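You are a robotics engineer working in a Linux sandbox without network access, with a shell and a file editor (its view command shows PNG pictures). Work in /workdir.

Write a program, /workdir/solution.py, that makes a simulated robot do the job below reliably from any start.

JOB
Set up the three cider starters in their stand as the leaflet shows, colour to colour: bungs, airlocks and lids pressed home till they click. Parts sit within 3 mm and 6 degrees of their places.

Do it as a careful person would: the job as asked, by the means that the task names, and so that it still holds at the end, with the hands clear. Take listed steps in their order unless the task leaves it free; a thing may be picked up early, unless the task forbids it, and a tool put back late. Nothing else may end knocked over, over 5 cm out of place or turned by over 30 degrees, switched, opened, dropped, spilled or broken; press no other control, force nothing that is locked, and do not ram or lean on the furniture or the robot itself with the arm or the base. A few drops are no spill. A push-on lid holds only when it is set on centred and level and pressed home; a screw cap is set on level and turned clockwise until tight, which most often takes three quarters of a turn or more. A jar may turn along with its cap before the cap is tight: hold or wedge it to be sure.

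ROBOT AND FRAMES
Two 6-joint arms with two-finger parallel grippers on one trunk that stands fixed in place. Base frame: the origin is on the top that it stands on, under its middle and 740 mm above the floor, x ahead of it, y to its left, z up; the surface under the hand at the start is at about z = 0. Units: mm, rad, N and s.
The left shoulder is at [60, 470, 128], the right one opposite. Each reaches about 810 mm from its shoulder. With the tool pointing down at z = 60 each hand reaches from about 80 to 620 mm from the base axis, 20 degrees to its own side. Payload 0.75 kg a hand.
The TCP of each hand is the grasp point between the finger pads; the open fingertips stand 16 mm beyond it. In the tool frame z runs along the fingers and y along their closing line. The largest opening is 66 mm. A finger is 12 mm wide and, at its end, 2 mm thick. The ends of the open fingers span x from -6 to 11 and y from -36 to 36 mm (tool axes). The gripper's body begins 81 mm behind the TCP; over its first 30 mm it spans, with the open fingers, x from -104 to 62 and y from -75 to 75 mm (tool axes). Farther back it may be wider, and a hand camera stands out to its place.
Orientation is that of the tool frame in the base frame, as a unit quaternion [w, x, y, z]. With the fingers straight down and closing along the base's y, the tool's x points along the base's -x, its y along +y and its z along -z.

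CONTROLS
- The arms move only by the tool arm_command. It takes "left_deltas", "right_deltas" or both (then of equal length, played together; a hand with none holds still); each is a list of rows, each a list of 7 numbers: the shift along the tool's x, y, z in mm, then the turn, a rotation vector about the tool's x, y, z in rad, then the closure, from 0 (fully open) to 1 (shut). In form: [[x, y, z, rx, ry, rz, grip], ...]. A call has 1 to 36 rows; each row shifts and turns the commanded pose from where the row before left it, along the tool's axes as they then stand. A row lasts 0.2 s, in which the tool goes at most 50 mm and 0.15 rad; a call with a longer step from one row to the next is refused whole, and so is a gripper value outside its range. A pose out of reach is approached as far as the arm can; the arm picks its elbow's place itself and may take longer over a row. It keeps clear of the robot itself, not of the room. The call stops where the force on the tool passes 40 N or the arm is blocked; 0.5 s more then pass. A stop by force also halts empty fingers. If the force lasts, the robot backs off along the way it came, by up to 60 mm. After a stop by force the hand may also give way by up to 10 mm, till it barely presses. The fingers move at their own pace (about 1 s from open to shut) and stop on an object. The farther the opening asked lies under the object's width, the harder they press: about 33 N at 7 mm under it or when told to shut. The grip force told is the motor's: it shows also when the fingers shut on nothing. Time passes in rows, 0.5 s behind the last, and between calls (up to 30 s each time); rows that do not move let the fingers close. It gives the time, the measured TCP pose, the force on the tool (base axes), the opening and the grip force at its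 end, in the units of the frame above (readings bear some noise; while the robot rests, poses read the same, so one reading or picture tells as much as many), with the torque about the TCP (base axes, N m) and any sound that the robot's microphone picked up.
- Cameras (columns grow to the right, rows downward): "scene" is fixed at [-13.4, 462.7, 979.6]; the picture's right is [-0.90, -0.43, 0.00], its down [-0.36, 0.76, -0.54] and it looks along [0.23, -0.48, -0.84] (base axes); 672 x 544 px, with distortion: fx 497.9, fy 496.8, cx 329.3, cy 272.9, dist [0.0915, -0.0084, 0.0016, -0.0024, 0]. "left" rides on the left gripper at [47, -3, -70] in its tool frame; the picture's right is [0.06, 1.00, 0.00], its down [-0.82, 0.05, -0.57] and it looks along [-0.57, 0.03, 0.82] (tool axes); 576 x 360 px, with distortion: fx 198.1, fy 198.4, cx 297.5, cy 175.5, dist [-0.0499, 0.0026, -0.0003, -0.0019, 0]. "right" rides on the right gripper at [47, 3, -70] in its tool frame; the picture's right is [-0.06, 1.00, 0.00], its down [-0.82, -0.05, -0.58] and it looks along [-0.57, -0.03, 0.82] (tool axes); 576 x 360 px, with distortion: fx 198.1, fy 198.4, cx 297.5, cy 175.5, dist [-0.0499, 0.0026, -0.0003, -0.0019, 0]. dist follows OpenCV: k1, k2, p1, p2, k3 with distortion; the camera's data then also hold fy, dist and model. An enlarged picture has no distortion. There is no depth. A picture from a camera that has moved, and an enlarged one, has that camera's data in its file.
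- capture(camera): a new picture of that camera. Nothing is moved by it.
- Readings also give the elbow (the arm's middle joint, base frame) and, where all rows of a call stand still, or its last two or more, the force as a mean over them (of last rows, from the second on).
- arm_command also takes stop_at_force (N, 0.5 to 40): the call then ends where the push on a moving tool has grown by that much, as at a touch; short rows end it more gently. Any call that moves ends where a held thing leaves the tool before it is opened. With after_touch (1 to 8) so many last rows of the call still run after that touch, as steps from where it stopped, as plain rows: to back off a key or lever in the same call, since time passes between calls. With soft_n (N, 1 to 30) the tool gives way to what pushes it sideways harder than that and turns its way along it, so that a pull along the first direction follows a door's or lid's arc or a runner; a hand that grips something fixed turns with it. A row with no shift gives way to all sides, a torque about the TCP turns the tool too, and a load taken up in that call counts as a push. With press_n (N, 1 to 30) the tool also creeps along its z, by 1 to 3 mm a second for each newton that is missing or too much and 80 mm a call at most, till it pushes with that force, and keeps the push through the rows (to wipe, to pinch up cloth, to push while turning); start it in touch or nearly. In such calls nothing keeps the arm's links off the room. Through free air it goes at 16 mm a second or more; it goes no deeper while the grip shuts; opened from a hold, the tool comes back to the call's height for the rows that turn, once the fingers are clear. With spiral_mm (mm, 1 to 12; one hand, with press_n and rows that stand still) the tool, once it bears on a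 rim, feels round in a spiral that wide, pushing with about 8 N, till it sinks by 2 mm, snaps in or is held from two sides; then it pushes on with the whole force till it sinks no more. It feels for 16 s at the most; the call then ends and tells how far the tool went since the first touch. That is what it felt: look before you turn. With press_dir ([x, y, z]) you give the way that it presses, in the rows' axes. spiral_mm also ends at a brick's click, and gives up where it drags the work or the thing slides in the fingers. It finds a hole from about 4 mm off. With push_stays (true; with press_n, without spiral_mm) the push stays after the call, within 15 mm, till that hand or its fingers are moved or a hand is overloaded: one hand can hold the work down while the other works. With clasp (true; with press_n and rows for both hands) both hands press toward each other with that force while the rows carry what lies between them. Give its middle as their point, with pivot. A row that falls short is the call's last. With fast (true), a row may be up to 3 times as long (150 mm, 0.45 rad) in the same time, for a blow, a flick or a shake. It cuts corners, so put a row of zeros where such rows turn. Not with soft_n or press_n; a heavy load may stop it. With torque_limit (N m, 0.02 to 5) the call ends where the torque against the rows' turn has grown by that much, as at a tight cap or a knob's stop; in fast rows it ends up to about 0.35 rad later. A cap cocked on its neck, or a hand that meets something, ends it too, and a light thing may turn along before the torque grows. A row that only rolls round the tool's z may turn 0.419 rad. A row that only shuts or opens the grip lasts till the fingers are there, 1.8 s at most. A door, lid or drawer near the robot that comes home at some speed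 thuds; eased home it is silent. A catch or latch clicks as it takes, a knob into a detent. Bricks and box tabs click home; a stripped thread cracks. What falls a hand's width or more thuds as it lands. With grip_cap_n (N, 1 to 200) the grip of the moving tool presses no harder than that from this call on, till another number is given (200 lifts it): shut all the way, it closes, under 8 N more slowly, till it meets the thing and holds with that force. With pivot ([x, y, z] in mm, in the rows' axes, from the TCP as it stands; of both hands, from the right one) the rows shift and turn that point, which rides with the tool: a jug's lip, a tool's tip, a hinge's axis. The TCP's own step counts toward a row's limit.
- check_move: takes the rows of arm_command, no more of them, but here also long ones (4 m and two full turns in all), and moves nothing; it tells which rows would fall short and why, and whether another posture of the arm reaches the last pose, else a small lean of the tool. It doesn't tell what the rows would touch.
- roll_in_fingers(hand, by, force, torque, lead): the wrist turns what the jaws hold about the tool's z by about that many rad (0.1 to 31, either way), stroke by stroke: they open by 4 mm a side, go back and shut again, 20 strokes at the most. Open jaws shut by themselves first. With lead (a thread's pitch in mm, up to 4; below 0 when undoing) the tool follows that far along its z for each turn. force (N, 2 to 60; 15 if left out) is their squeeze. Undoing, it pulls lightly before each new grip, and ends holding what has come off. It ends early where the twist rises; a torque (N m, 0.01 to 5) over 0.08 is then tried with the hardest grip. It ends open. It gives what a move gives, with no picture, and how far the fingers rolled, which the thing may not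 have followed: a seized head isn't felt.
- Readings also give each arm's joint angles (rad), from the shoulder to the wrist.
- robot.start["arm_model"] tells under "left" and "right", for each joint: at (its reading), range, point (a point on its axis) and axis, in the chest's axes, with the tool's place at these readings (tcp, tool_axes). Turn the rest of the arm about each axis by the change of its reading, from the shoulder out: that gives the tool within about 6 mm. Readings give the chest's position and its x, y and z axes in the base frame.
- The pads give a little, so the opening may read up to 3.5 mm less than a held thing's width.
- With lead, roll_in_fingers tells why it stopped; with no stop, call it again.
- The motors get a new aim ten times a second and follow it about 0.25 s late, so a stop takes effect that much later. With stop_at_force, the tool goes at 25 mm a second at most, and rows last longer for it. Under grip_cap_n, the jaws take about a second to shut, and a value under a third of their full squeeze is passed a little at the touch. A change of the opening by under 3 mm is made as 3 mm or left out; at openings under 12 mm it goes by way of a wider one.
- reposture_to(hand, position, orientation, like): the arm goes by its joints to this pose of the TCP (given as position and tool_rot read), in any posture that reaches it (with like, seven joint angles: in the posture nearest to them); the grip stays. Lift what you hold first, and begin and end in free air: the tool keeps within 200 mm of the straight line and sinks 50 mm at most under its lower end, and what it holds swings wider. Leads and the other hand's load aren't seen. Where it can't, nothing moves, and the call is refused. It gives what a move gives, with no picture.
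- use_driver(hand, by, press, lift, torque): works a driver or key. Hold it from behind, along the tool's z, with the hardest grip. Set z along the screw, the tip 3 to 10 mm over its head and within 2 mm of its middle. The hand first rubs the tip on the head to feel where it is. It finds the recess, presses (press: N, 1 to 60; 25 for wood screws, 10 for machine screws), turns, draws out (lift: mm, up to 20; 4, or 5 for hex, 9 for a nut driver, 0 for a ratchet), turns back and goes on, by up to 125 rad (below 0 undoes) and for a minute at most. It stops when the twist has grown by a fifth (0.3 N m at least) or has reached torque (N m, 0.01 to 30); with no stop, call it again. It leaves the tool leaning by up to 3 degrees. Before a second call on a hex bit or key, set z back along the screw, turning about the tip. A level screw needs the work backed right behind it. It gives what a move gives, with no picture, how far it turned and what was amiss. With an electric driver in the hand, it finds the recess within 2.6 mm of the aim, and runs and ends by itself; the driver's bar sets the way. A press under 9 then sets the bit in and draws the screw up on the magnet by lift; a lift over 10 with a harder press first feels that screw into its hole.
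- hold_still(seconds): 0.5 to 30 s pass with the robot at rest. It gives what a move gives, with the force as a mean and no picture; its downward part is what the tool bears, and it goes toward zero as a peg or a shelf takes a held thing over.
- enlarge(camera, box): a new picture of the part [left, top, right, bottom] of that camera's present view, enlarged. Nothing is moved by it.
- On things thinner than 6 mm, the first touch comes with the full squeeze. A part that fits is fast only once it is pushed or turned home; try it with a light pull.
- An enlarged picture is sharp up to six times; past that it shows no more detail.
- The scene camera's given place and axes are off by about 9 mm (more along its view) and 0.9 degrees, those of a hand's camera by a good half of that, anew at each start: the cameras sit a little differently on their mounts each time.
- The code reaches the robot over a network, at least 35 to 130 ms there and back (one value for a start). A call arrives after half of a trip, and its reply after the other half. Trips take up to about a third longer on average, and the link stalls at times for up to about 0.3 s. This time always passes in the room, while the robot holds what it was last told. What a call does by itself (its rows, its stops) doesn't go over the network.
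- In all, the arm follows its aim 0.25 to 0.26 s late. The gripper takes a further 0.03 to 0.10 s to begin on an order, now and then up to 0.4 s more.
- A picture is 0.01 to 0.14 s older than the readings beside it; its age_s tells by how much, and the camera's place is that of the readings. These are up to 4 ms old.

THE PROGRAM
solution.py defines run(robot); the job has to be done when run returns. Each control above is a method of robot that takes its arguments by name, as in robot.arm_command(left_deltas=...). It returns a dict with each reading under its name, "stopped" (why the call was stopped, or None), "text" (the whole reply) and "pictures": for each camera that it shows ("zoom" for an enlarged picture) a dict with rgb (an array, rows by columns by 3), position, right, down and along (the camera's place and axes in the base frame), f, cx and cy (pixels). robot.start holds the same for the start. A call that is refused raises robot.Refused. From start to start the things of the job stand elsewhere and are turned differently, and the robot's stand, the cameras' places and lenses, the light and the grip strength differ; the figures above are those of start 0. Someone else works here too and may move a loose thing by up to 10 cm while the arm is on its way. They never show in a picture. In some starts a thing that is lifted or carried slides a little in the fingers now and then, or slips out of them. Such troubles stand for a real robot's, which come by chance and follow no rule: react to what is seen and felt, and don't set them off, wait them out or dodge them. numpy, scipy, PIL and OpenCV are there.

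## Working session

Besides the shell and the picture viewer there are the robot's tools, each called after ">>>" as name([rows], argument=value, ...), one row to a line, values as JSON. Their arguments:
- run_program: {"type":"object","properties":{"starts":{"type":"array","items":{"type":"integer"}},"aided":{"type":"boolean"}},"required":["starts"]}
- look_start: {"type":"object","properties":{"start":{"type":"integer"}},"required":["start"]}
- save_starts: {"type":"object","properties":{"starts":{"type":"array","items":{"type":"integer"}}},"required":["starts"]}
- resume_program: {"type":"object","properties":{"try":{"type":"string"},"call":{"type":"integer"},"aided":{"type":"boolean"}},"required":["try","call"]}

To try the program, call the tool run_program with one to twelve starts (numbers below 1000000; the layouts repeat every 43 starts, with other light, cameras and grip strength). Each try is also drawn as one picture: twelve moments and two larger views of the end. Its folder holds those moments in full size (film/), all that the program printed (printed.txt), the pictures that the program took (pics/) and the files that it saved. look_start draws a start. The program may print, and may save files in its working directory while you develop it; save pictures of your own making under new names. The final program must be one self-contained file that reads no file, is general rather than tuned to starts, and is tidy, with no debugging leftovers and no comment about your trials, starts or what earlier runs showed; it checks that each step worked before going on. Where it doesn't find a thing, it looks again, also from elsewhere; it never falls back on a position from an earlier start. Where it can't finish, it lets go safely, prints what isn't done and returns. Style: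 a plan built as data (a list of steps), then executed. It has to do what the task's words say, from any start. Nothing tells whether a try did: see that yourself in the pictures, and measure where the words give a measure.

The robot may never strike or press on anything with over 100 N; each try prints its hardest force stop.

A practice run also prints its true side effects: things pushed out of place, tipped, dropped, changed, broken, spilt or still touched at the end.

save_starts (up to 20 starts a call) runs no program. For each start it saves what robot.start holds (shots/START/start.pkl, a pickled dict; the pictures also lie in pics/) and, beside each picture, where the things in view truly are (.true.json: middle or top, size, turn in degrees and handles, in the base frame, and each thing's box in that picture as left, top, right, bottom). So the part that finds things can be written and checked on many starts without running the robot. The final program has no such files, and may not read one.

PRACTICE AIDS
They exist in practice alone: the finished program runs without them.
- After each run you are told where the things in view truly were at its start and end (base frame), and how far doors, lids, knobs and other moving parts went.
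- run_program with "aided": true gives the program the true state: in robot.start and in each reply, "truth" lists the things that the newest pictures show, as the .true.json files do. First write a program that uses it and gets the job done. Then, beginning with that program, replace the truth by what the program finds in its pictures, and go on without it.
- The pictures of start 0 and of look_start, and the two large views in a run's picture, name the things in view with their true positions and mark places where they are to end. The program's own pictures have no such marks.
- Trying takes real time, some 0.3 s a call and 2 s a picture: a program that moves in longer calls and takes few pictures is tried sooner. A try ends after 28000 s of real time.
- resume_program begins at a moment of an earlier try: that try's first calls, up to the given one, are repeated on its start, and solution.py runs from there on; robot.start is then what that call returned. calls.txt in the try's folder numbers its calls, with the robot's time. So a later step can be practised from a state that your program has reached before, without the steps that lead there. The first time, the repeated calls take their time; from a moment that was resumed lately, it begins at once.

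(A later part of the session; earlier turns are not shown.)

>>> run_program(starts=[11,0,1,4,5,7,9,10], aided=true)

```text
start 11: the program ran to its end; ended at 1797 s after 1284 calls; force stops 0; side effects: none; picture: runs/022_start11/film.png
truly, at the start (base frame, mm): bottle stand middle [380.0, 150.0, 16.0], turned -90.0 degrees; yellow starter bottle middle [293.0, 445.0, 61.0], turned 175.0 degrees; float bell middle [539.0, -148.0, 17.0], turned 122.0 degrees; green starter bottle middle [582.0, 479.0, 61.0], turned -169.0 degrees; float bell middle [531.0, -256.0, 17.0], turned -6.0 degrees; red starter bottle middle [488.0, 180.0, 61.0], turned -92.0 degrees; float bell middle [196.0, -219.0, 17.0], turned -8.0 degrees; yellow bung middle [247.0, 138.0, 13.0], turned -157.0 degrees; yellow airlock middle [480.0, -162.0, 17.0], turned -86.0 degrees; yellow airlock lid middle [125.0, -153.0, 6.0], turned 54.0 degrees; green bung middle [274.0, 248.0, 13.0], turned -25.0 degrees; green airlock middle [118.0, -17.0, 17.0], turned -15.0 degrees; green airlock lid middle [282.0, 29.0, 6.0], turned 85.0 degrees; red bung middle [303.0, 595.0, 13.0], turned -175.0 degrees; red airlock middle [511.0, -11.0, 17.0], turned 87.0 degrees; red airlock lid middle [150.0, 119.0, 6.0], turned -121.0 degrees
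truly, at the end (base frame, mm): bottle stand middle [406.0, 158.0, 16.0], turned -99.0 degrees; yellow starter bottle middle [424.0, 251.0, 69.0], turned -130.0 degrees; float bell middle [418.0, 253.0, 197.0], turned -38.0 degrees; green starter bottle middle [410.0, 158.0, 69.0], turned 140.0 degrees; red starter bottle middle [395.0, 63.0, 69.0], turned -111.0 degrees; yellow bung middle [424.0, 251.0, 131.0], turned -8.0 degrees; yellow airlock middle [424.0, 251.0, 157.0], turned 82.0 degrees; yellow airlock lid middle [297.0, 342.0, 6.0], turned -53.0 degrees; green bung middle [410.0, 158.0, 131.0], turned -35.0 degrees; green airlock middle [410.0, 158.0, 157.0], turned 165.0 degrees; green airlock lid middle [410.0, 158.0, 189.0], turned 71.0 degrees; red bung middle [395.0, 63.0, 131.0], turned 103.0 degrees; red airlock middle [395.0, 63.0, 157.0], turned -78.0 degrees; red airlock lid middle [395.0, 63.0, 189.0], turned -95.0 degrees; airlock holder middle [440.0, -150.0, 13.0], turned -90.0 degrees; leaflet middle [677.0, 130.0, 133.0], turned -89.0 degrees
gauge [ 0.4 -2.1] -0.19 err [0.7 1.7 0.5 0.1 0.5 1.  0.8 0.5 0.1 0.1 1.  0.7 0.7 0.3 0.7 0.2]  [] walls [ 780.  888. -568.] holder [ 440. -148.] leaflet [584. 128.]
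Trouble: injected drop of the yellow bottle
Trouble: injected drop of the yellow bung
Trouble: something is in the way of the left hand
Trouble: the left arm cannot get there
Trouble: the left arm cannot get there
Trouble: the left arm cannot get there
Trouble: something is in the way of the left hand
Trouble: the left arm cannot get there
Trouble: something is in the way of the left hand
Trouble: the yellow bottle does not sit as it should
Trouble: injected drop of the yellow airlock
Trouble: injected drop of the bell
Trouble: injected drop of the green lid
Trouble: the yellow lid does not sit as it should
Trouble: the yellow lid does not sit as it should
Trouble: something is in the way of the left hand
Trouble: no way to get at the yellow lid
Trouble: no way to get at the yellow lid
Trouble: no way to get at the yellow lid
Trouble: no way to get at the yellow lid
Trouble: no way to get at the yellow lid
Trouble: no way to get at the yellow lid
ABORT
calls 1284 t 1796.5

start 0: the program ran to its end; ended at 1330 s after 1116 calls; force stops 0; side effects: none; picture: runs/022_start0/film.png
truly, at the start (base frame, mm): bottle stand middle [218.0, -155.0, 16.0], turned -159.0 degrees; yellow starter bottle middle [405.0, 260.0, 61.0], turned -155.0 degrees; float bell middle [454.0, -4.0, 17.0], turned -93.0 degrees; green starter bottle middle [469.0, 162.0, 61.0], turned -68.0 degrees; float bell middle [337.0, -383.0, 17.0], turned 102.0 degrees; red starter bottle middle [89.0, 295.0, 61.0], turned -153.0 degrees; float bell middle [258.0, -553.0, 17.0], turned -107.0 degrees; yellow bung middle [410.0, 55.0, 13.0], turned -137.0 degrees; yellow airlock middle [484.0, -462.0, 17.0], turned 35.0 degrees; yellow airlock lid middle [245.0, -493.0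, 6.0], turned -7.0 degrees; green bung middle [219.0, 162.0, 13.0], turned 51.0 degrees; green airlock middle [436.0, -223.0, 17.0], turned -120.0 degrees; green airlock lid middle [260.0, -310.0, 6.0], turned 55.0 degrees; red bung middle [246.0, 93.0, 13.0], turned -117.0 degrees; red airlock middle [269.0, -421.0, 17.0], turned -20.0 degrees; red airlock lid middle [137.0, -338.0, 6.0], turned -44.0 degrees
truly, at the end (base frame, mm): bottle stand middle [217.0, -155.0, 16.0], turned -158.0 degrees; yellow starter bottle middle [308.0, -125.0, 69.0], turned -110.0 degrees; float bell middle [308.0, -128.0, 165.0], turned -116.0 degrees; green starter bottle middle [220.0, -159.0, 69.0], turned 5.0 degrees; red starter bottle middle [130.0, -195.0, 69.0], turned 68.0 degrees; yellow bung middle [308.0, -125.0, 131.0], turned 107.0 degrees; yellow airlock middle [308.0, -125.0, 157.0], turned 100.0 degrees; yellow airlock lid middle [308.0, -125.0, 189.0], turned 104.0 degrees; green bung middle [220.0, -159.0, 131.0], turned 50.0 degrees; green airlock middle [220.0, -159.0, 157.0], turned -90.0 degrees; green airlock lid middle [220.0, -159.0, 189.0], turned -31.0 degrees; red bung middle [130.0, -195.0, 131.0], turned -99.0 degrees; red airlock middle [130.0, -195.0, 157.0], turned -88.0 degrees; red airlock lid middle [130.0, -195.0, 189.0], turned -44.0 degrees; airlock holder middle [390.0, -400.0, 13.0], turned -90.0 degrees
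gauge [-6.  -1.9] -0.2 err [0.4 0.2 0.3 0.4 0.4 0.8 0.8 0.7 0.5 0.7 0.3 1.1 0.8 0.5 0.3 0.6]  [] walls [ 736.  624. -828.] holder [ 396. -396.] leaflet [544. -88.]
Trouble: injected drop of the red bottle
Trouble: injected drop of the yellow bung
Trouble: something is in the way of the right hand
Trouble: injected drop of the yellow airlock
Trouble: injected drop of the bell
Trouble: injected drop of the yellow lid
All three starters are set up.
calls 1116 t 1329.8

start 1: the program ran to its end; ended at 1100 s after 635 calls; force stops 1, the hardest at 43 N; side effects: none; picture: runs/022_start1/film.png
truly, at the start (base frame, mm): bottle stand middle [427.0, 84.0, 16.0], turned 104.0 degrees; yellow starter bottle middle [202.0, 440.0, 61.0], turned -108.0 degrees; float bell middle [193.0, -158.0, 17.0], turned -31.0 degrees; green starter bottle middle [482.0, 324.0, 61.0], turned -84.0 degrees; float bell middle [254.0, -162.0, 17.0], turned 93.0 degrees; red starter bottle middle [217.0, 177.0, 61.0], turned -77.0 degrees; float bell middle [116.0, -181.0, 17.0], turned 76.0 degrees; yellow bung middle [267.0, 265.0, 13.0], turned 164.0 degrees; yellow airlock middle [277.0, -68.0, 17.0], turned -121.0 degrees; yellow airlock lid middle [192.0, -17.0, 6.0], turned 139.0 degrees; green bung middle [218.0, 96.0, 13.0], turned 91.0 degrees; green airlock middle [189.0, -378.0, 17.0], turned -56.0 degrees; green airlock lid middle [502.0, -236.0, 6.0], turned -14.0 degrees; red bung middle [331.0, 324.0, 13.0], turned -106.0 degrees; red airlock middle [333.0, -428.0, 17.0], turned 73.0 degrees; red airlock lid middle [339.0, -183.0, 6.0], turned 134.0 degrees
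truly, at the end (base frame, mm): bottle stand middle [437.0, 68.0, 16.0], turned 104.0 degrees; yellow starter bottle middle [455.0, -26.0, 69.0], turned 61.0 degrees; float bell middle [193.0, -158.0, 17.0], turned -31.0 degrees; green starter bottle middle [432.0, 67.0, 69.0], turned -116.0 degrees; float bell middle [254.0, -162.0, 17.0], turned 93.0 degrees; red starter bottle middle [415.0, 149.0, 74.0], turned -53.0 degrees; float bell middle [116.0, -181.0, 17.0], turned 76.0 degrees; yellow bung middle [339.0, 279.0, 13.0], turned 166.0 degrees; yellow airlock middle [277.0, -68.0, 17.0], turned -121.0 degrees; yellow airlock lid middle [192.0, -17.0, 6.0], turned 139.0 degrees; green bung middle [432.0, 67.0, 131.0], turned 103.0 degrees; green airlock middle [189.0, -378.0, 17.0], turned -56.0 degrees; red bung middle [420.0, 135.0, 134.0], turned -156.0 degrees; red airlock middle [333.0, -428.0, 17.0], turned 73.0 degrees; red airlock lid middle [339.0, -183.0, 6.0], turned 134.0 degrees; airlock holder middle [440.0, -250.0, 13.0], turned -90.0 degrees
gauge [-5.1  1.1] 0.34 err [0.5 0.8 0.7 1.2 0.5 1.1 0.1 0.2 0.4 1.  0.5 0.8 0.5 0.7 0.5 0.8]  [] walls [ 784.  772. -676.] holder [ 444. -252.] leaflet [560.  20.]
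Trouble: injected drop of the yellow bottle
Trouble: the yellow bottle is not where it was
Trouble: injected drop of the yellow bung
Trouble: something is in the way of the left hand
Trouble: something is in the way of the left hand
Trouble: something is in the way of the left hand
Trouble: something is in the way of the left hand
Trouble: the left arm cannot get there
Trouble: the left arm cannot get there
Trouble: the left arm cannot get there
Trouble: something is in the way of the left hand
Trouble: the left arm cannot get there
Trouble: something is in the way of the left hand
Trouble: something is in the way of the left hand
Trouble: stopped in row 1 (left hand): the force on the tool passed its limit at 43 N (the readings are from after the stop)
Trouble: the yellow bung is not where it was
Trouble: something is in the way of the left hand
Trouble: something is in the way of the left hand
Trouble: the left arm cannot get there
Trouble: the yellow bung is not where it was
Not done: yellow bung (not fitted), yellow airlock (not fitted), green airlock (not fitted), red airlock (not fitted), bell (not fitted), bell (not fitted), bell (not fitted), yellow lid (not fitted), green lid (not fitted), red lid (not fitted)
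calls 635 t 1100.5

start 4: the program ran to its end; ended at 1612 s after 981 calls; force stops 2, the hardest at 40 N; side effects: none; picture: runs/022_start4/film.png
truly, at the start (base frame, mm): bottle stand middle [381.0, 190.0, 16.0], turned 82.0 degrees; yellow starter bottle middle [442.0, 533.0, 61.0], turned -147.0 degrees; float bell middle [201.0, 161.0, 17.0], turned 42.0 degrees; green starter bottle middle [477.0, 397.0, 61.0], turned -5.0 degrees; float bell middle [264.0, -175.0, 17.0], turned -33.0 degrees; red starter bottle middle [502.0, 220.0, 61.0], turned 162.0 degrees; float bell middle [496.0, 134.0, 17.0], turned 160.0 degrees; yellow bung middle [282.0, 570.0, 13.0], turned 175.0 degrees; yellow airlock middle [458.0, -25.0, 17.0], turned -62.0 degrees; yellow airlock lid middle [369.0, -20.0, 6.0], turned -67.0 degrees; green bung middle [215.0, 245.0, 13.0], turned 14.0 degrees; green airlock middle [224.0, -18.0, 17.0], turned -2.0 degrees; green airlock lid middle [260.0, 136.0, 6.0], turned -87.0 degrees; red bung middle [311.0, 430.0, 13.0], turned -170.0 degrees; red airlock middle [457.0, -336.0, 17.0], turned 133.0 degrees; red airlock lid middle [324.0, -134.0, 6.0], turned -82.0 degrees
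truly, at the end (base frame, mm): bottle stand middle [381.0, 191.0, 16.0], turned 82.0 degrees; yellow starter bottle middle [364.0, 97.0, 69.0], turned 19.0 degrees; float bell middle [201.0, 161.0, 17.0], turned 42.0 degrees; green starter bottle middle [376.0, 191.0, 69.0], turned -64.0 degrees; float bell middle [264.0, -175.0, 17.0], turned -33.0 degrees; red starter bottle middle [389.0, 286.0, 69.0], turned 162.0 degrees; float bell middle [558.0, 178.0, 10.0], turned 64.0 degrees; yellow bung middle [364.0, 97.0, 131.0], turned 2.0 degrees; yellow airlock middle [364.0, 97.0, 157.0], turned -67.0 degrees; yellow airlock lid middle [369.0, -20.0, 6.0], turned -67.0 degrees; green airlock middle [376.0, 191.0, 157.0], turned 165.0 degrees; green airlock lid middle [260.0, 136.0, 6.0], turned -87.0 degrees; red bung middle [389.0, 286.0, 131.0], turned 170.0 degrees; red airlock middle [389.0, 286.0, 157.0], turned -170.0 degrees; red airlock lid middle [324.0, -134.0, 6.0], turned -82.0 degrees; airlock holder middle [440.0, -150.0, 13.0], turned -90.0 degrees
gauge [ 0.6 -0.7] 0.34 err [0.4 0.3 0.7 0.3 0.5 0.3 0.7 0.5 1.2 0.2 0.8 0.5 0.5 0.3 0.2 0.7]  [] walls [ 784.  872. -572.] holder [ 440. -152.] leaflet [580. 136.]
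Trouble: injected drop of the yellow bottle
Trouble: injected drop of the yellow bung
Trouble: the left arm cannot get there
Trouble: stopped in row 18 (left hand): the force on the tool passed its limit at 40 N (the readings are from after the stop)
Trouble: something is in the way of the left hand
Trouble: something is in the way of the left hand
Trouble: stopped in row 17 (left hand): the force on the tool passed its limit at 40 N (the readings are from after the stop)
Trouble: the left arm cannot get there
Trouble: something is in the way of the left hand
Trouble: something is in the way of the left hand
Trouble: the left arm cannot get there
Trouble: the left arm cannot get there
Trouble: something is in the way of the left hand
Trouble: the left arm cannot get there
Trouble: something is in the way of the left hand
Trouble: the left arm cannot get there
Trouble: something is in the way of the left hand
Trouble: injected drop of the yellow airlock
Trouble: the red airlock is not where it was
Trouble: injected drop of the bell
Trouble: no way to get at the bell
Trouble: no way to get at the bell
ABORT
calls 981 t 1612.2

start 5: the program ran to its end; ended at 1127 s after 659 calls; force stops 1, the hardest at 40 N; side effects: none; picture: runs/022_start5/film.png
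truly, at the start (base frame, mm): bottle stand middle [375.0, 86.0, 16.0], turned -90.0 degrees; yellow starter bottle middle [214.0, 419.0, 61.0], turned -145.0 degrees; float bell middle [514.0, -202.0, 17.0], turned 19.0 degrees; green starter bottle middle [472.0, 308.0, 61.0], turned -142.0 degrees; float bell middle [283.0, -296.0, 17.0], turned 11.0 degrees; red starter bottle middle [178.0, 143.0, 61.0], turned -163.0 degrees; float bell middle [247.0, -371.0, 17.0], turned 163.0 degrees; yellow bung middle [325.0, 401.0, 13.0], turned -43.0 degrees; yellow airlock middle [349.0, -118.0, 17.0], turned 50.0 degrees; yellow airlock lid middle [514.0, -116.0, 6.0], turned -179.0 degrees; green bung middle [526.0, 470.0, 13.0], turned -120.0 degrees; green airlock middle [344.0, -206.0, 17.0], turned -104.0 degrees; green airlock lid middle [231.0, -37.0, 6.0], turned 58.0 degrees; red bung middle [469.0, 409.0, 13.0], turned 77.0 degrees; red airlock middle [488.0, 19.0, 17.0], turned -21.0 degrees; red airlock lid middle [317.0, -449.0, 6.0], turned -131.0 degrees
truly, at the end (base frame, mm): 
gauge [-2.   0.9] -0.05 err [0.7 0.7 0.9 0.6 0.9 0.7 0.8 0.2 0.5 1.1 0.5 0.5 0.5 0.5 0.8 0.2]  [] walls [ 784.  772. -672.] holder [ 440. -252.] leaflet [580. -20.]
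Trouble: injected drop of the red bottle
Trouble: injected drop of the yellow bung
Trouble: the yellow bung is not where it was
Trouble: the yellow bung is not where it was
Trouble: the yellow bung is not where it was
Trouble: something is in the way of the left hand
Trouble: the yellow bung is not where it was
Trouble: something is in the way of the left hand
Trouble: something is in the way of the left hand
Trouble: the left arm cannot get there
Trouble: something is in the way of the left hand
Trouble: the yellow bung is not where it was
Trouble: the yellow bung is not where it was
Trouble: something is in the way of the left hand
Trouble: something is in the way of the left hand
Trouble: something is in the way of the left hand
Trouble: something is in the way of the left hand
Trouble: stopped in row 2 (left hand): the force on the tool passed its limit at 40 N (the readings are from after the stop)
Trouble: the yellow bung is not where it was
Not done: yellow bung (not fitted), yellow airlock (not fitted), green airlock (not fitted), red airlock (not fitted), bell (not fitted), bell (not fitted), bell (not fitted), yellow lid (not fitted), green lid (not fitted), red lid (not fitted)
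calls 659 t 1127.2

start 7: the program ran to its end; ended at 941 s after 735 calls; force stops 0; side effects: none; picture: runs/022_start7/film.png
truly, at the start (base frame, mm): bottle stand middle [364.0, 39.0, 16.0], turned -88.0 degrees; yellow starter bottle middle [476.0, 218.0, 61.0], turned 89.0 degrees; float bell middle [518.0, -41.0, 17.0], turned -71.0 degrees; green starter bottle middle [497.0, 341.0, 61.0], turned -91.0 degrees; float bell middle [271.0, -420.0, 17.0], turned 46.0 degrees; red starter bottle middle [485.0, 92.0, 61.0], turned 31.0 degrees; float bell middle [252.0, -75.0, 17.0], turned 63.0 degrees; yellow bung middle [365.0, 401.0, 13.0], turned 55.0 degrees; yellow airlock middle [467.0, -24.0, 17.0], turned -97.0 degrees; yellow airlock lid middle [524.0, -286.0, 6.0], turned -30.0 degrees; green bung middle [238.0, 299.0, 13.0], turned -52.0 degrees; green airlock middle [222.0, -338.0, 17.0], turned 105.0 degrees; green airlock lid middle [206.0, 157.0, 6.0], turned -32.0 degrees; red bung middle [526.0, 437.0, 13.0], turned -98.0 degrees; red airlock middle [476.0, -110.0, 17.0], turned 103.0 degrees; red airlock lid middle [252.0, 0.0, 6.0], turned 107.0 degrees
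truly, at the end (base frame, mm): bottle stand middle [364.0, 39.0, 16.0], turned -88.0 degrees; yellow starter bottle middle [363.0, 135.0, 69.0], turned 42.0 degrees; float bell middle [426.0, -26.0, 11.0], turned -179.0 degrees; green starter bottle middle [367.0, 40.0, 69.0], turned -149.0 degrees; float bell middle [271.0, -420.0, 17.0], turned 46.0 degrees; red starter bottle middle [371.0, -57.0, 69.0], turned 48.0 degrees; float bell middle [252.0, -75.0, 17.0], turned 63.0 degrees; yellow bung middle [363.0, 135.0, 131.0], turned -63.0 degrees; yellow airlock middle [363.0, 135.0, 157.0], turned -143.0 degrees; yellow airlock lid middle [524.0, -286.0, 6.0], turned -30.0 degrees; green bung middle [367.0, 40.0, 131.0], turned -76.0 degrees; green airlock middle [367.0, 40.0, 157.0], turned -158.0 degrees; green airlock lid middle [206.0, 157.0, 6.0], turned -32.0 degrees; red bung middle [371.0, -57.0, 131.0], turned -148.0 degrees; red airlock middle [371.0, -57.0, 157.0], turned -123.0 degrees; red airlock lid middle [252.0, 0.0, 6.0], turned 107.0 degrees
gauge [-3.7 -0.6] 0.59 err [0.3 0.8 0.9 0.4 1.  0.9 0.3 1.1 0.8 0.9 0.5 0.2 1.4 0.2 0.5 0.2]  [] walls [ 784.  772. -676.] holder [ 440. -256.] leaflet [584.  28.]
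Trouble: the yellow airlock is not where it was
Trouble: injected drop of the red bottle
Trouble: something is in the way of the right hand
Trouble: the red bottle is not where it was
Trouble: injected drop of the yellow bung
Trouble: injected drop of the green airlock
Trouble: the bell is not where it was
Trouble: injected drop of the bell
Trouble: no way to get at the bell
Trouble: no way to get at the bell
Trouble: no way to get at the bell
Trouble: no way to get at the bell
Trouble: no way to get at the bell
Trouble: no way to get at the bell
Trouble: no way to get at the bell
Trouble: no way to get at the bell
Trouble: no way to get at the bell
Trouble: no way to get at the bell
Trouble: no way to get at the bell
Trouble: no way to get at the bell
Trouble: no way to get at the bell
Trouble: no way to get at the bell
ABORT
calls 735 t 940.6

start 9: the program ran to its end; ended at 1455 s after 1128 calls; force stops 0; side effects: none; picture: runs/022_start9/film.png
truly, at the start (base frame, mm): bottle stand middle [361.0, 171.0, 16.0], turned -92.0 degrees; yellow starter bottle middle [560.0, 554.0, 61.0], turned 34.0 degrees; float bell middle [233.0, 33.0, 17.0], turned -164.0 degrees; green starter bottle middle [498.0, 117.0, 61.0], turned 58.0 degrees; float bell middle [411.0, -25.0, 17.0], turned -161.0 degrees; red starter bottle middle [475.0, 263.0, 61.0], turned 174.0 degrees; float bell middle [296.0, -16.0, 17.0], turned -79.0 degrees; yellow bung middle [235.0, 216.0, 13.0], turned 99.0 degrees; yellow airlock middle [543.0, -196.0, 17.0], turned -63.0 degrees; yellow airlock lid middle [227.0, -176.0, 6.0], turned 39.0 degrees; green bung middle [263.0, 457.0, 13.0], turned 32.0 degrees; green airlock middle [487.0, -9.0, 17.0],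 turned 26.0 degrees; green airlock lid middle [367.0, -124.0, 6.0], turned -141.0 degrees; red bung middle [514.0, 407.0, 13.0], turned -75.0 degrees; red airlock middle [348.0, -220.0, 17.0], turned -98.0 degrees; red airlock lid middle [172.0, -326.0, 6.0], turned 125.0 degrees
truly, at the end (base frame, mm): bottle stand middle [361.0, 171.0, 16.0], turned -92.0 degrees; yellow starter bottle middle [367.0, 267.0, 69.0], turned -178.0 degrees; float bell middle [368.0, 266.0, 165.0], turned 74.0 degrees; green starter bottle middle [364.0, 172.0, 69.0], turned 40.0 degrees; red starter bottle middle [362.0, 76.0, 69.0], turned 158.0 degrees; yellow bung middle [367.0, 267.0, 131.0], turned -43.0 degrees; yellow airlock middle [367.0, 267.0, 157.0], turned 69.0 degrees; yellow airlock lid middle [367.0, 267.0, 189.0], turned 101.0 degrees; green bung middle [364.0, 172.0, 131.0], turned -15.0 degrees; green airlock middle [364.0, 172.0, 157.0], turned 134.0 degrees; green airlock lid middle [364.0, 172.0, 189.0], turned -26.0 degrees; red bung middle [362.0, 76.0, 131.0], turned -118.0 degrees; red airlock middle [362.0, 76.0, 157.0], turned -139.0 degrees; red airlock lid middle [362.0, 76.0, 189.0], turned 39.0 degrees; airlock holder middle [440.0, -150.0, 13.0], turned -90.0 degrees
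gauge [-2.5  0.8] -0.7 err [1.  0.1 0.8 0.5 0.5 0.5 0.7 0.  0.6 0.6 0.2 0.2 0.6 0.7 0.7 0.2]  [] walls [ 788.  884. -568.] holder [ 444. -144.] leaflet [572. 128.]
Trouble: injected drop of the yellow bottle
Trouble: stopped in row 8 (left hand): the held thing left the tool
Trouble: the yellow bottle is not where it was
Trouble: injected drop of the yellow bung
Trouble: injected drop of the green airlock
Trouble: the yellow airlock is not where it was
Trouble: injected drop of the bell
Trouble: injected drop of the green lid
Trouble: the red lid slid in the fingers
All three starters are set up.
calls 1128 t 1455.3

start 10: the program ran to its end; ended at 1229 s after 985 calls; force stops 0; side effects: none; picture: runs/022_start10/film.png
truly, at the start (base frame, mm): bottle stand middle [308.0, 69.0, 16.0], turned 179.0 degrees; yellow starter bottle middle [557.0, 329.0, 61.0], turned 89.0 degrees; float bell middle [343.0, -214.0, 17.0], turned -173.0 degrees; green starter bottle middle [263.0, 374.0, 61.0], turned -121.0 degrees; float bell middle [363.0, -274.0, 17.0], turned -43.0 degrees; red starter bottle middle [416.0, 422.0, 61.0], turned -100.0 degrees; float bell middle [176.0, -8.0, 17.0], turned -93.0 degrees; yellow bung middle [274.0, 505.0, 13.0], turned -32.0 degrees; yellow airlock middle [378.0, -397.0, 17.0], turned -115.0 degrees; yellow airlock lid middle [254.0, -204.0, 6.0], turned -36.0 degrees; green bung middle [120.0, 202.0, 13.0], turned 151.0 degrees; green airlock middle [357.0, -64.0, 17.0], turned -24.0 degrees; green airlock lid middle [353.0, -148.0, 6.0], turned -89.0 degrees; red bung middle [219.0, 276.0, 13.0], turned 29.0 degrees; red airlock middle [312.0, -302.0, 17.0], turned -85.0 degrees; red airlock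 lid middle [164.0, -295.0, 6.0], turned 134.0 degrees
truly, at the end (base frame, mm): bottle stand middle [307.0, 68.0, 16.0], turned 179.0 degrees; yellow starter bottle middle [402.0, 63.0, 69.0], turned 94.0 degrees; green starter bottle middle [308.0, 65.0, 69.0], turned -127.0 degrees; red starter bottle middle [212.0, 66.0, 69.0], turned -163.0 degrees; float bell middle [403.0, 62.0, 165.0], turned 70.0 degrees; yellow bung middle [402.0, 63.0, 131.0], turned 48.0 degrees; yellow airlock middle [402.0, 63.0, 157.0], turned 76.0 degrees; yellow airlock lid middle [402.0, 63.0, 189.0], turned -169.0 degrees; green bung middle [308.0, 65.0, 131.0], turned 169.0 degrees; green airlock middle [308.0, 65.0, 157.0], turned -89.0 degrees; green airlock lid middle [308.0, 65.0, 189.0], turned 48.0 degrees; red bung middle [212.0, 66.0, 131.0], turned 15.0 degrees; red airlock middle [212.0, 66.0, 157.0], turned -92.0 degrees; red airlock lid middle [212.0, 66.0, 189.0], turned -75.0 degrees; airlock holder middle [440.0, -250.0, 13.0], turned -90.0 degrees
gauge [-5.1  1.7] -0.25 err [0.7 0.5 1.  0.7 0.6 0.5 0.6 0.6 0.4 0.5 0.5 0.4 0.5 0.4 0.7 0.6]  [] walls [ 788.  772. -672.] holder [ 444. -248.] leaflet [540.  -8.]
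Trouble: injected drop of the yellow bottle
Trouble: injected drop of the yellow bung
Trouble: injected drop of the yellow airlock
Trouble: injected drop of the bell
Trouble: injected drop of the yellow lid
All three starters are set up.
calls 985 t 1229.2
```

```bash
cd /workdir; awk '/injected drop of the yellow bung/{f=1} f' runs/022_start1/trace.txt | head -42 | cut -c1-175
```

```text
 312 t 391 RECOVER injected drop of the yellow bung
 318 t 397 SEARCH yellow bung
 320 t 403   at left [290. 356. 242.] q [-0.35 -0.38  1.92 -0.11  1.58  0.83] miss [-2.2  1.9  2.9]
 322 t 403   spot yellow bung sup 0.41/0.53 lost
 324 t 406   at left [266. 334. 233.] q [-0.41 -0.21  1.83 -0.18  1.83  0.07] miss [ 1.9  0.5 -0.7]
 326 t 406   spot yellow bung sup 0.45/0.95 est-true [-0.   0.3  0. ] tilt 180/180 true [301. 315.  13.]
 326 t 406 PICK yellow bung yellow True
 329 t 416   at left [315. 315.  69.] q [-0.33  0.39  1.8  -0.3   1.7  -0.37] miss [-0.7  0.9 -0.7]
 331 t 416   see_part yellow bung sup 0.91/0.91 moved [ 0.2 -0.3 -0.9] est-true [ 0.2  0.1 -0.9] tilt 180/180 true [301. 315.  13.]
 334 t 433 RECOVER something is in the way of the left hand
 336 t 435 PICK yellow bung yellow True
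 340 t 456   at left [301. 307.  67.] q [-1.12 -0.02  2.42  1.03  1.06  0.99] miss [ 0.5 -1.3 -2.4]
 342 t 456   see_part yellow bung sup 1.00/1.00 moved [-1.1 -0.7 -0.1] est-true [-0.9 -0.6 -1. ] tilt 180/180 true [301. 315.  13.]
 343 t 464 RECOVER something is in the way of the left hand
 345 t 466 PICK yellow bung yellow True
 349 t 483   at left [303. 307.  75.] q [-1.09  0.05  2.29  0.89  1.22 -2.22] miss [-0.4 -1.3  0.9]
 351 t 483   see_part yellow bung sup 1.00/1.00 moved [0.9 0.6 1.2] est-true [0.  0.  0.2] tilt 180/180 true [301. 315.  13.]
 352 t 491 RECOVER something is in the way of the left hand
 354 t 493 PICK yellow bung yellow True
 357 t 507   at left [304. 311.  74.] q [-0.99 -0.27  2.65 -1.84 -0.6   1.25] miss [ 1.  -1.5  0.7]
 359 t 507   see_part yellow bung sup 1.00/1.00 moved [-0.1 -0.4  0.2] est-true [-0.1 -0.4  0.4] tilt 180/180 true [301. 315.  13.]
 361 t 520 RECOVER something is in the way of the left hand
 363 t 522 PICK yellow bung yellow True
 367 t 542   at left [299. 308.  73.] q [-1.03 -0.26  2.66 -1.83 -0.63 -1.94] miss [-0.9 -3.4  2.7]
 369 t 542   see_part yellow bung sup 0.99/0.99 moved [-0.8 -0.3 -1.3] est-true [-0.9 -0.7 -0.9] tilt 180/180 true [301. 315.  13.]
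 372 t 558 RECOVER the left arm cannot get there
 376 t 562 PICK green bung green True
 380 t 579   at left [225.  92.  88.] q [-1.17  0.15  1.88  0.04  0.94  0.15] miss [ 0.9 -0.4  2. ]
 382 t 579   see_part green bung sup 1.00/1.00 moved [ 0.2 -0.6  0.1] est-true [-0.1 -1.   0.1] tilt 0/0 true [218.  96.  13.]
 384 t 581     descend 28 miss [ 0.5 -0.1 -0.7] [-0.  -0.   0.1]
 386 t 582   see_part green bung sup 1.00/1.00 moved [ 0.3 -0.  -0.2] est-true [ 0.2 -1.  -0.1] tilt 0/0 true [218.  96.  13.]
 388 t 584     descend 0 miss [ 0.  -0.2 -0.3] [-0.  -0.2 -0.2]
 393 t 589   see_held green bung sup 1.00/1.00 w 30.8 dG [-0.   0.1 -0.1] [-0. -0.  0.] est-true [-0.3 -1.   0.3] tilt 0/0 true [219.  95.  67.]
 393 t 589 PUT green bung green True left lean 12 12
 395 t 594   at left [428.  78. 202.] q [-0.81  0.53  0.92  0.    1.54  0.3 ] miss [-0.6 -0.2 -0.1]
 397 t 594   see_held green bung sup 0.99/0.99 w 30.8 dG [ 0.1 -0.  -0.1] [ 0.  0. -0.] est-true [ 0.2 -1.   0.4] tilt 0/1 true [422.  83. 185.]
 398 t 594   see_starter green bottle sup 0.83/0.83 moved [-0.5  0.6  1.7] est-true [ 0.4 -0.3  0.3] tilt 0/0 true [422.  83.  69.]
 403 t 599     descend 15 miss [ 0.2  0.5 -0.6] [-0.1 -0.2  0.3]
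 404 t 600     sink 6.0 push 2 off [-1.1  0.2  8.9] [-0.   0.3  0.4] Fz 5.5 
 405 t 600     sink 6.0 push 2 off [-0.9  0.3  3. ] [0.1 0.3 0.1] Fz 4.7 
 406 t 601     sink 2.0 push 2 off [-0.5  0.3  1.5] [0.2 0.3 0.1] Fz 5.6 
 410 t 605 FINISH green bung
```

```bash
cd /workdir && ls && wc -l src/*.py
```

```text
build.sh
cache
dev
old
pics
runs
shots
solution.py
src
start0
  143 src/10_base.py
  495 src/20_vision.py
   65 src/30_kin.py
  228 src/40_arm.py
   72 src/50_calib.py
   64 src/60_room.py
  324 src/70_world.py
  243 src/80_plan.py
  380 src/90_job.py
 2014 total
```

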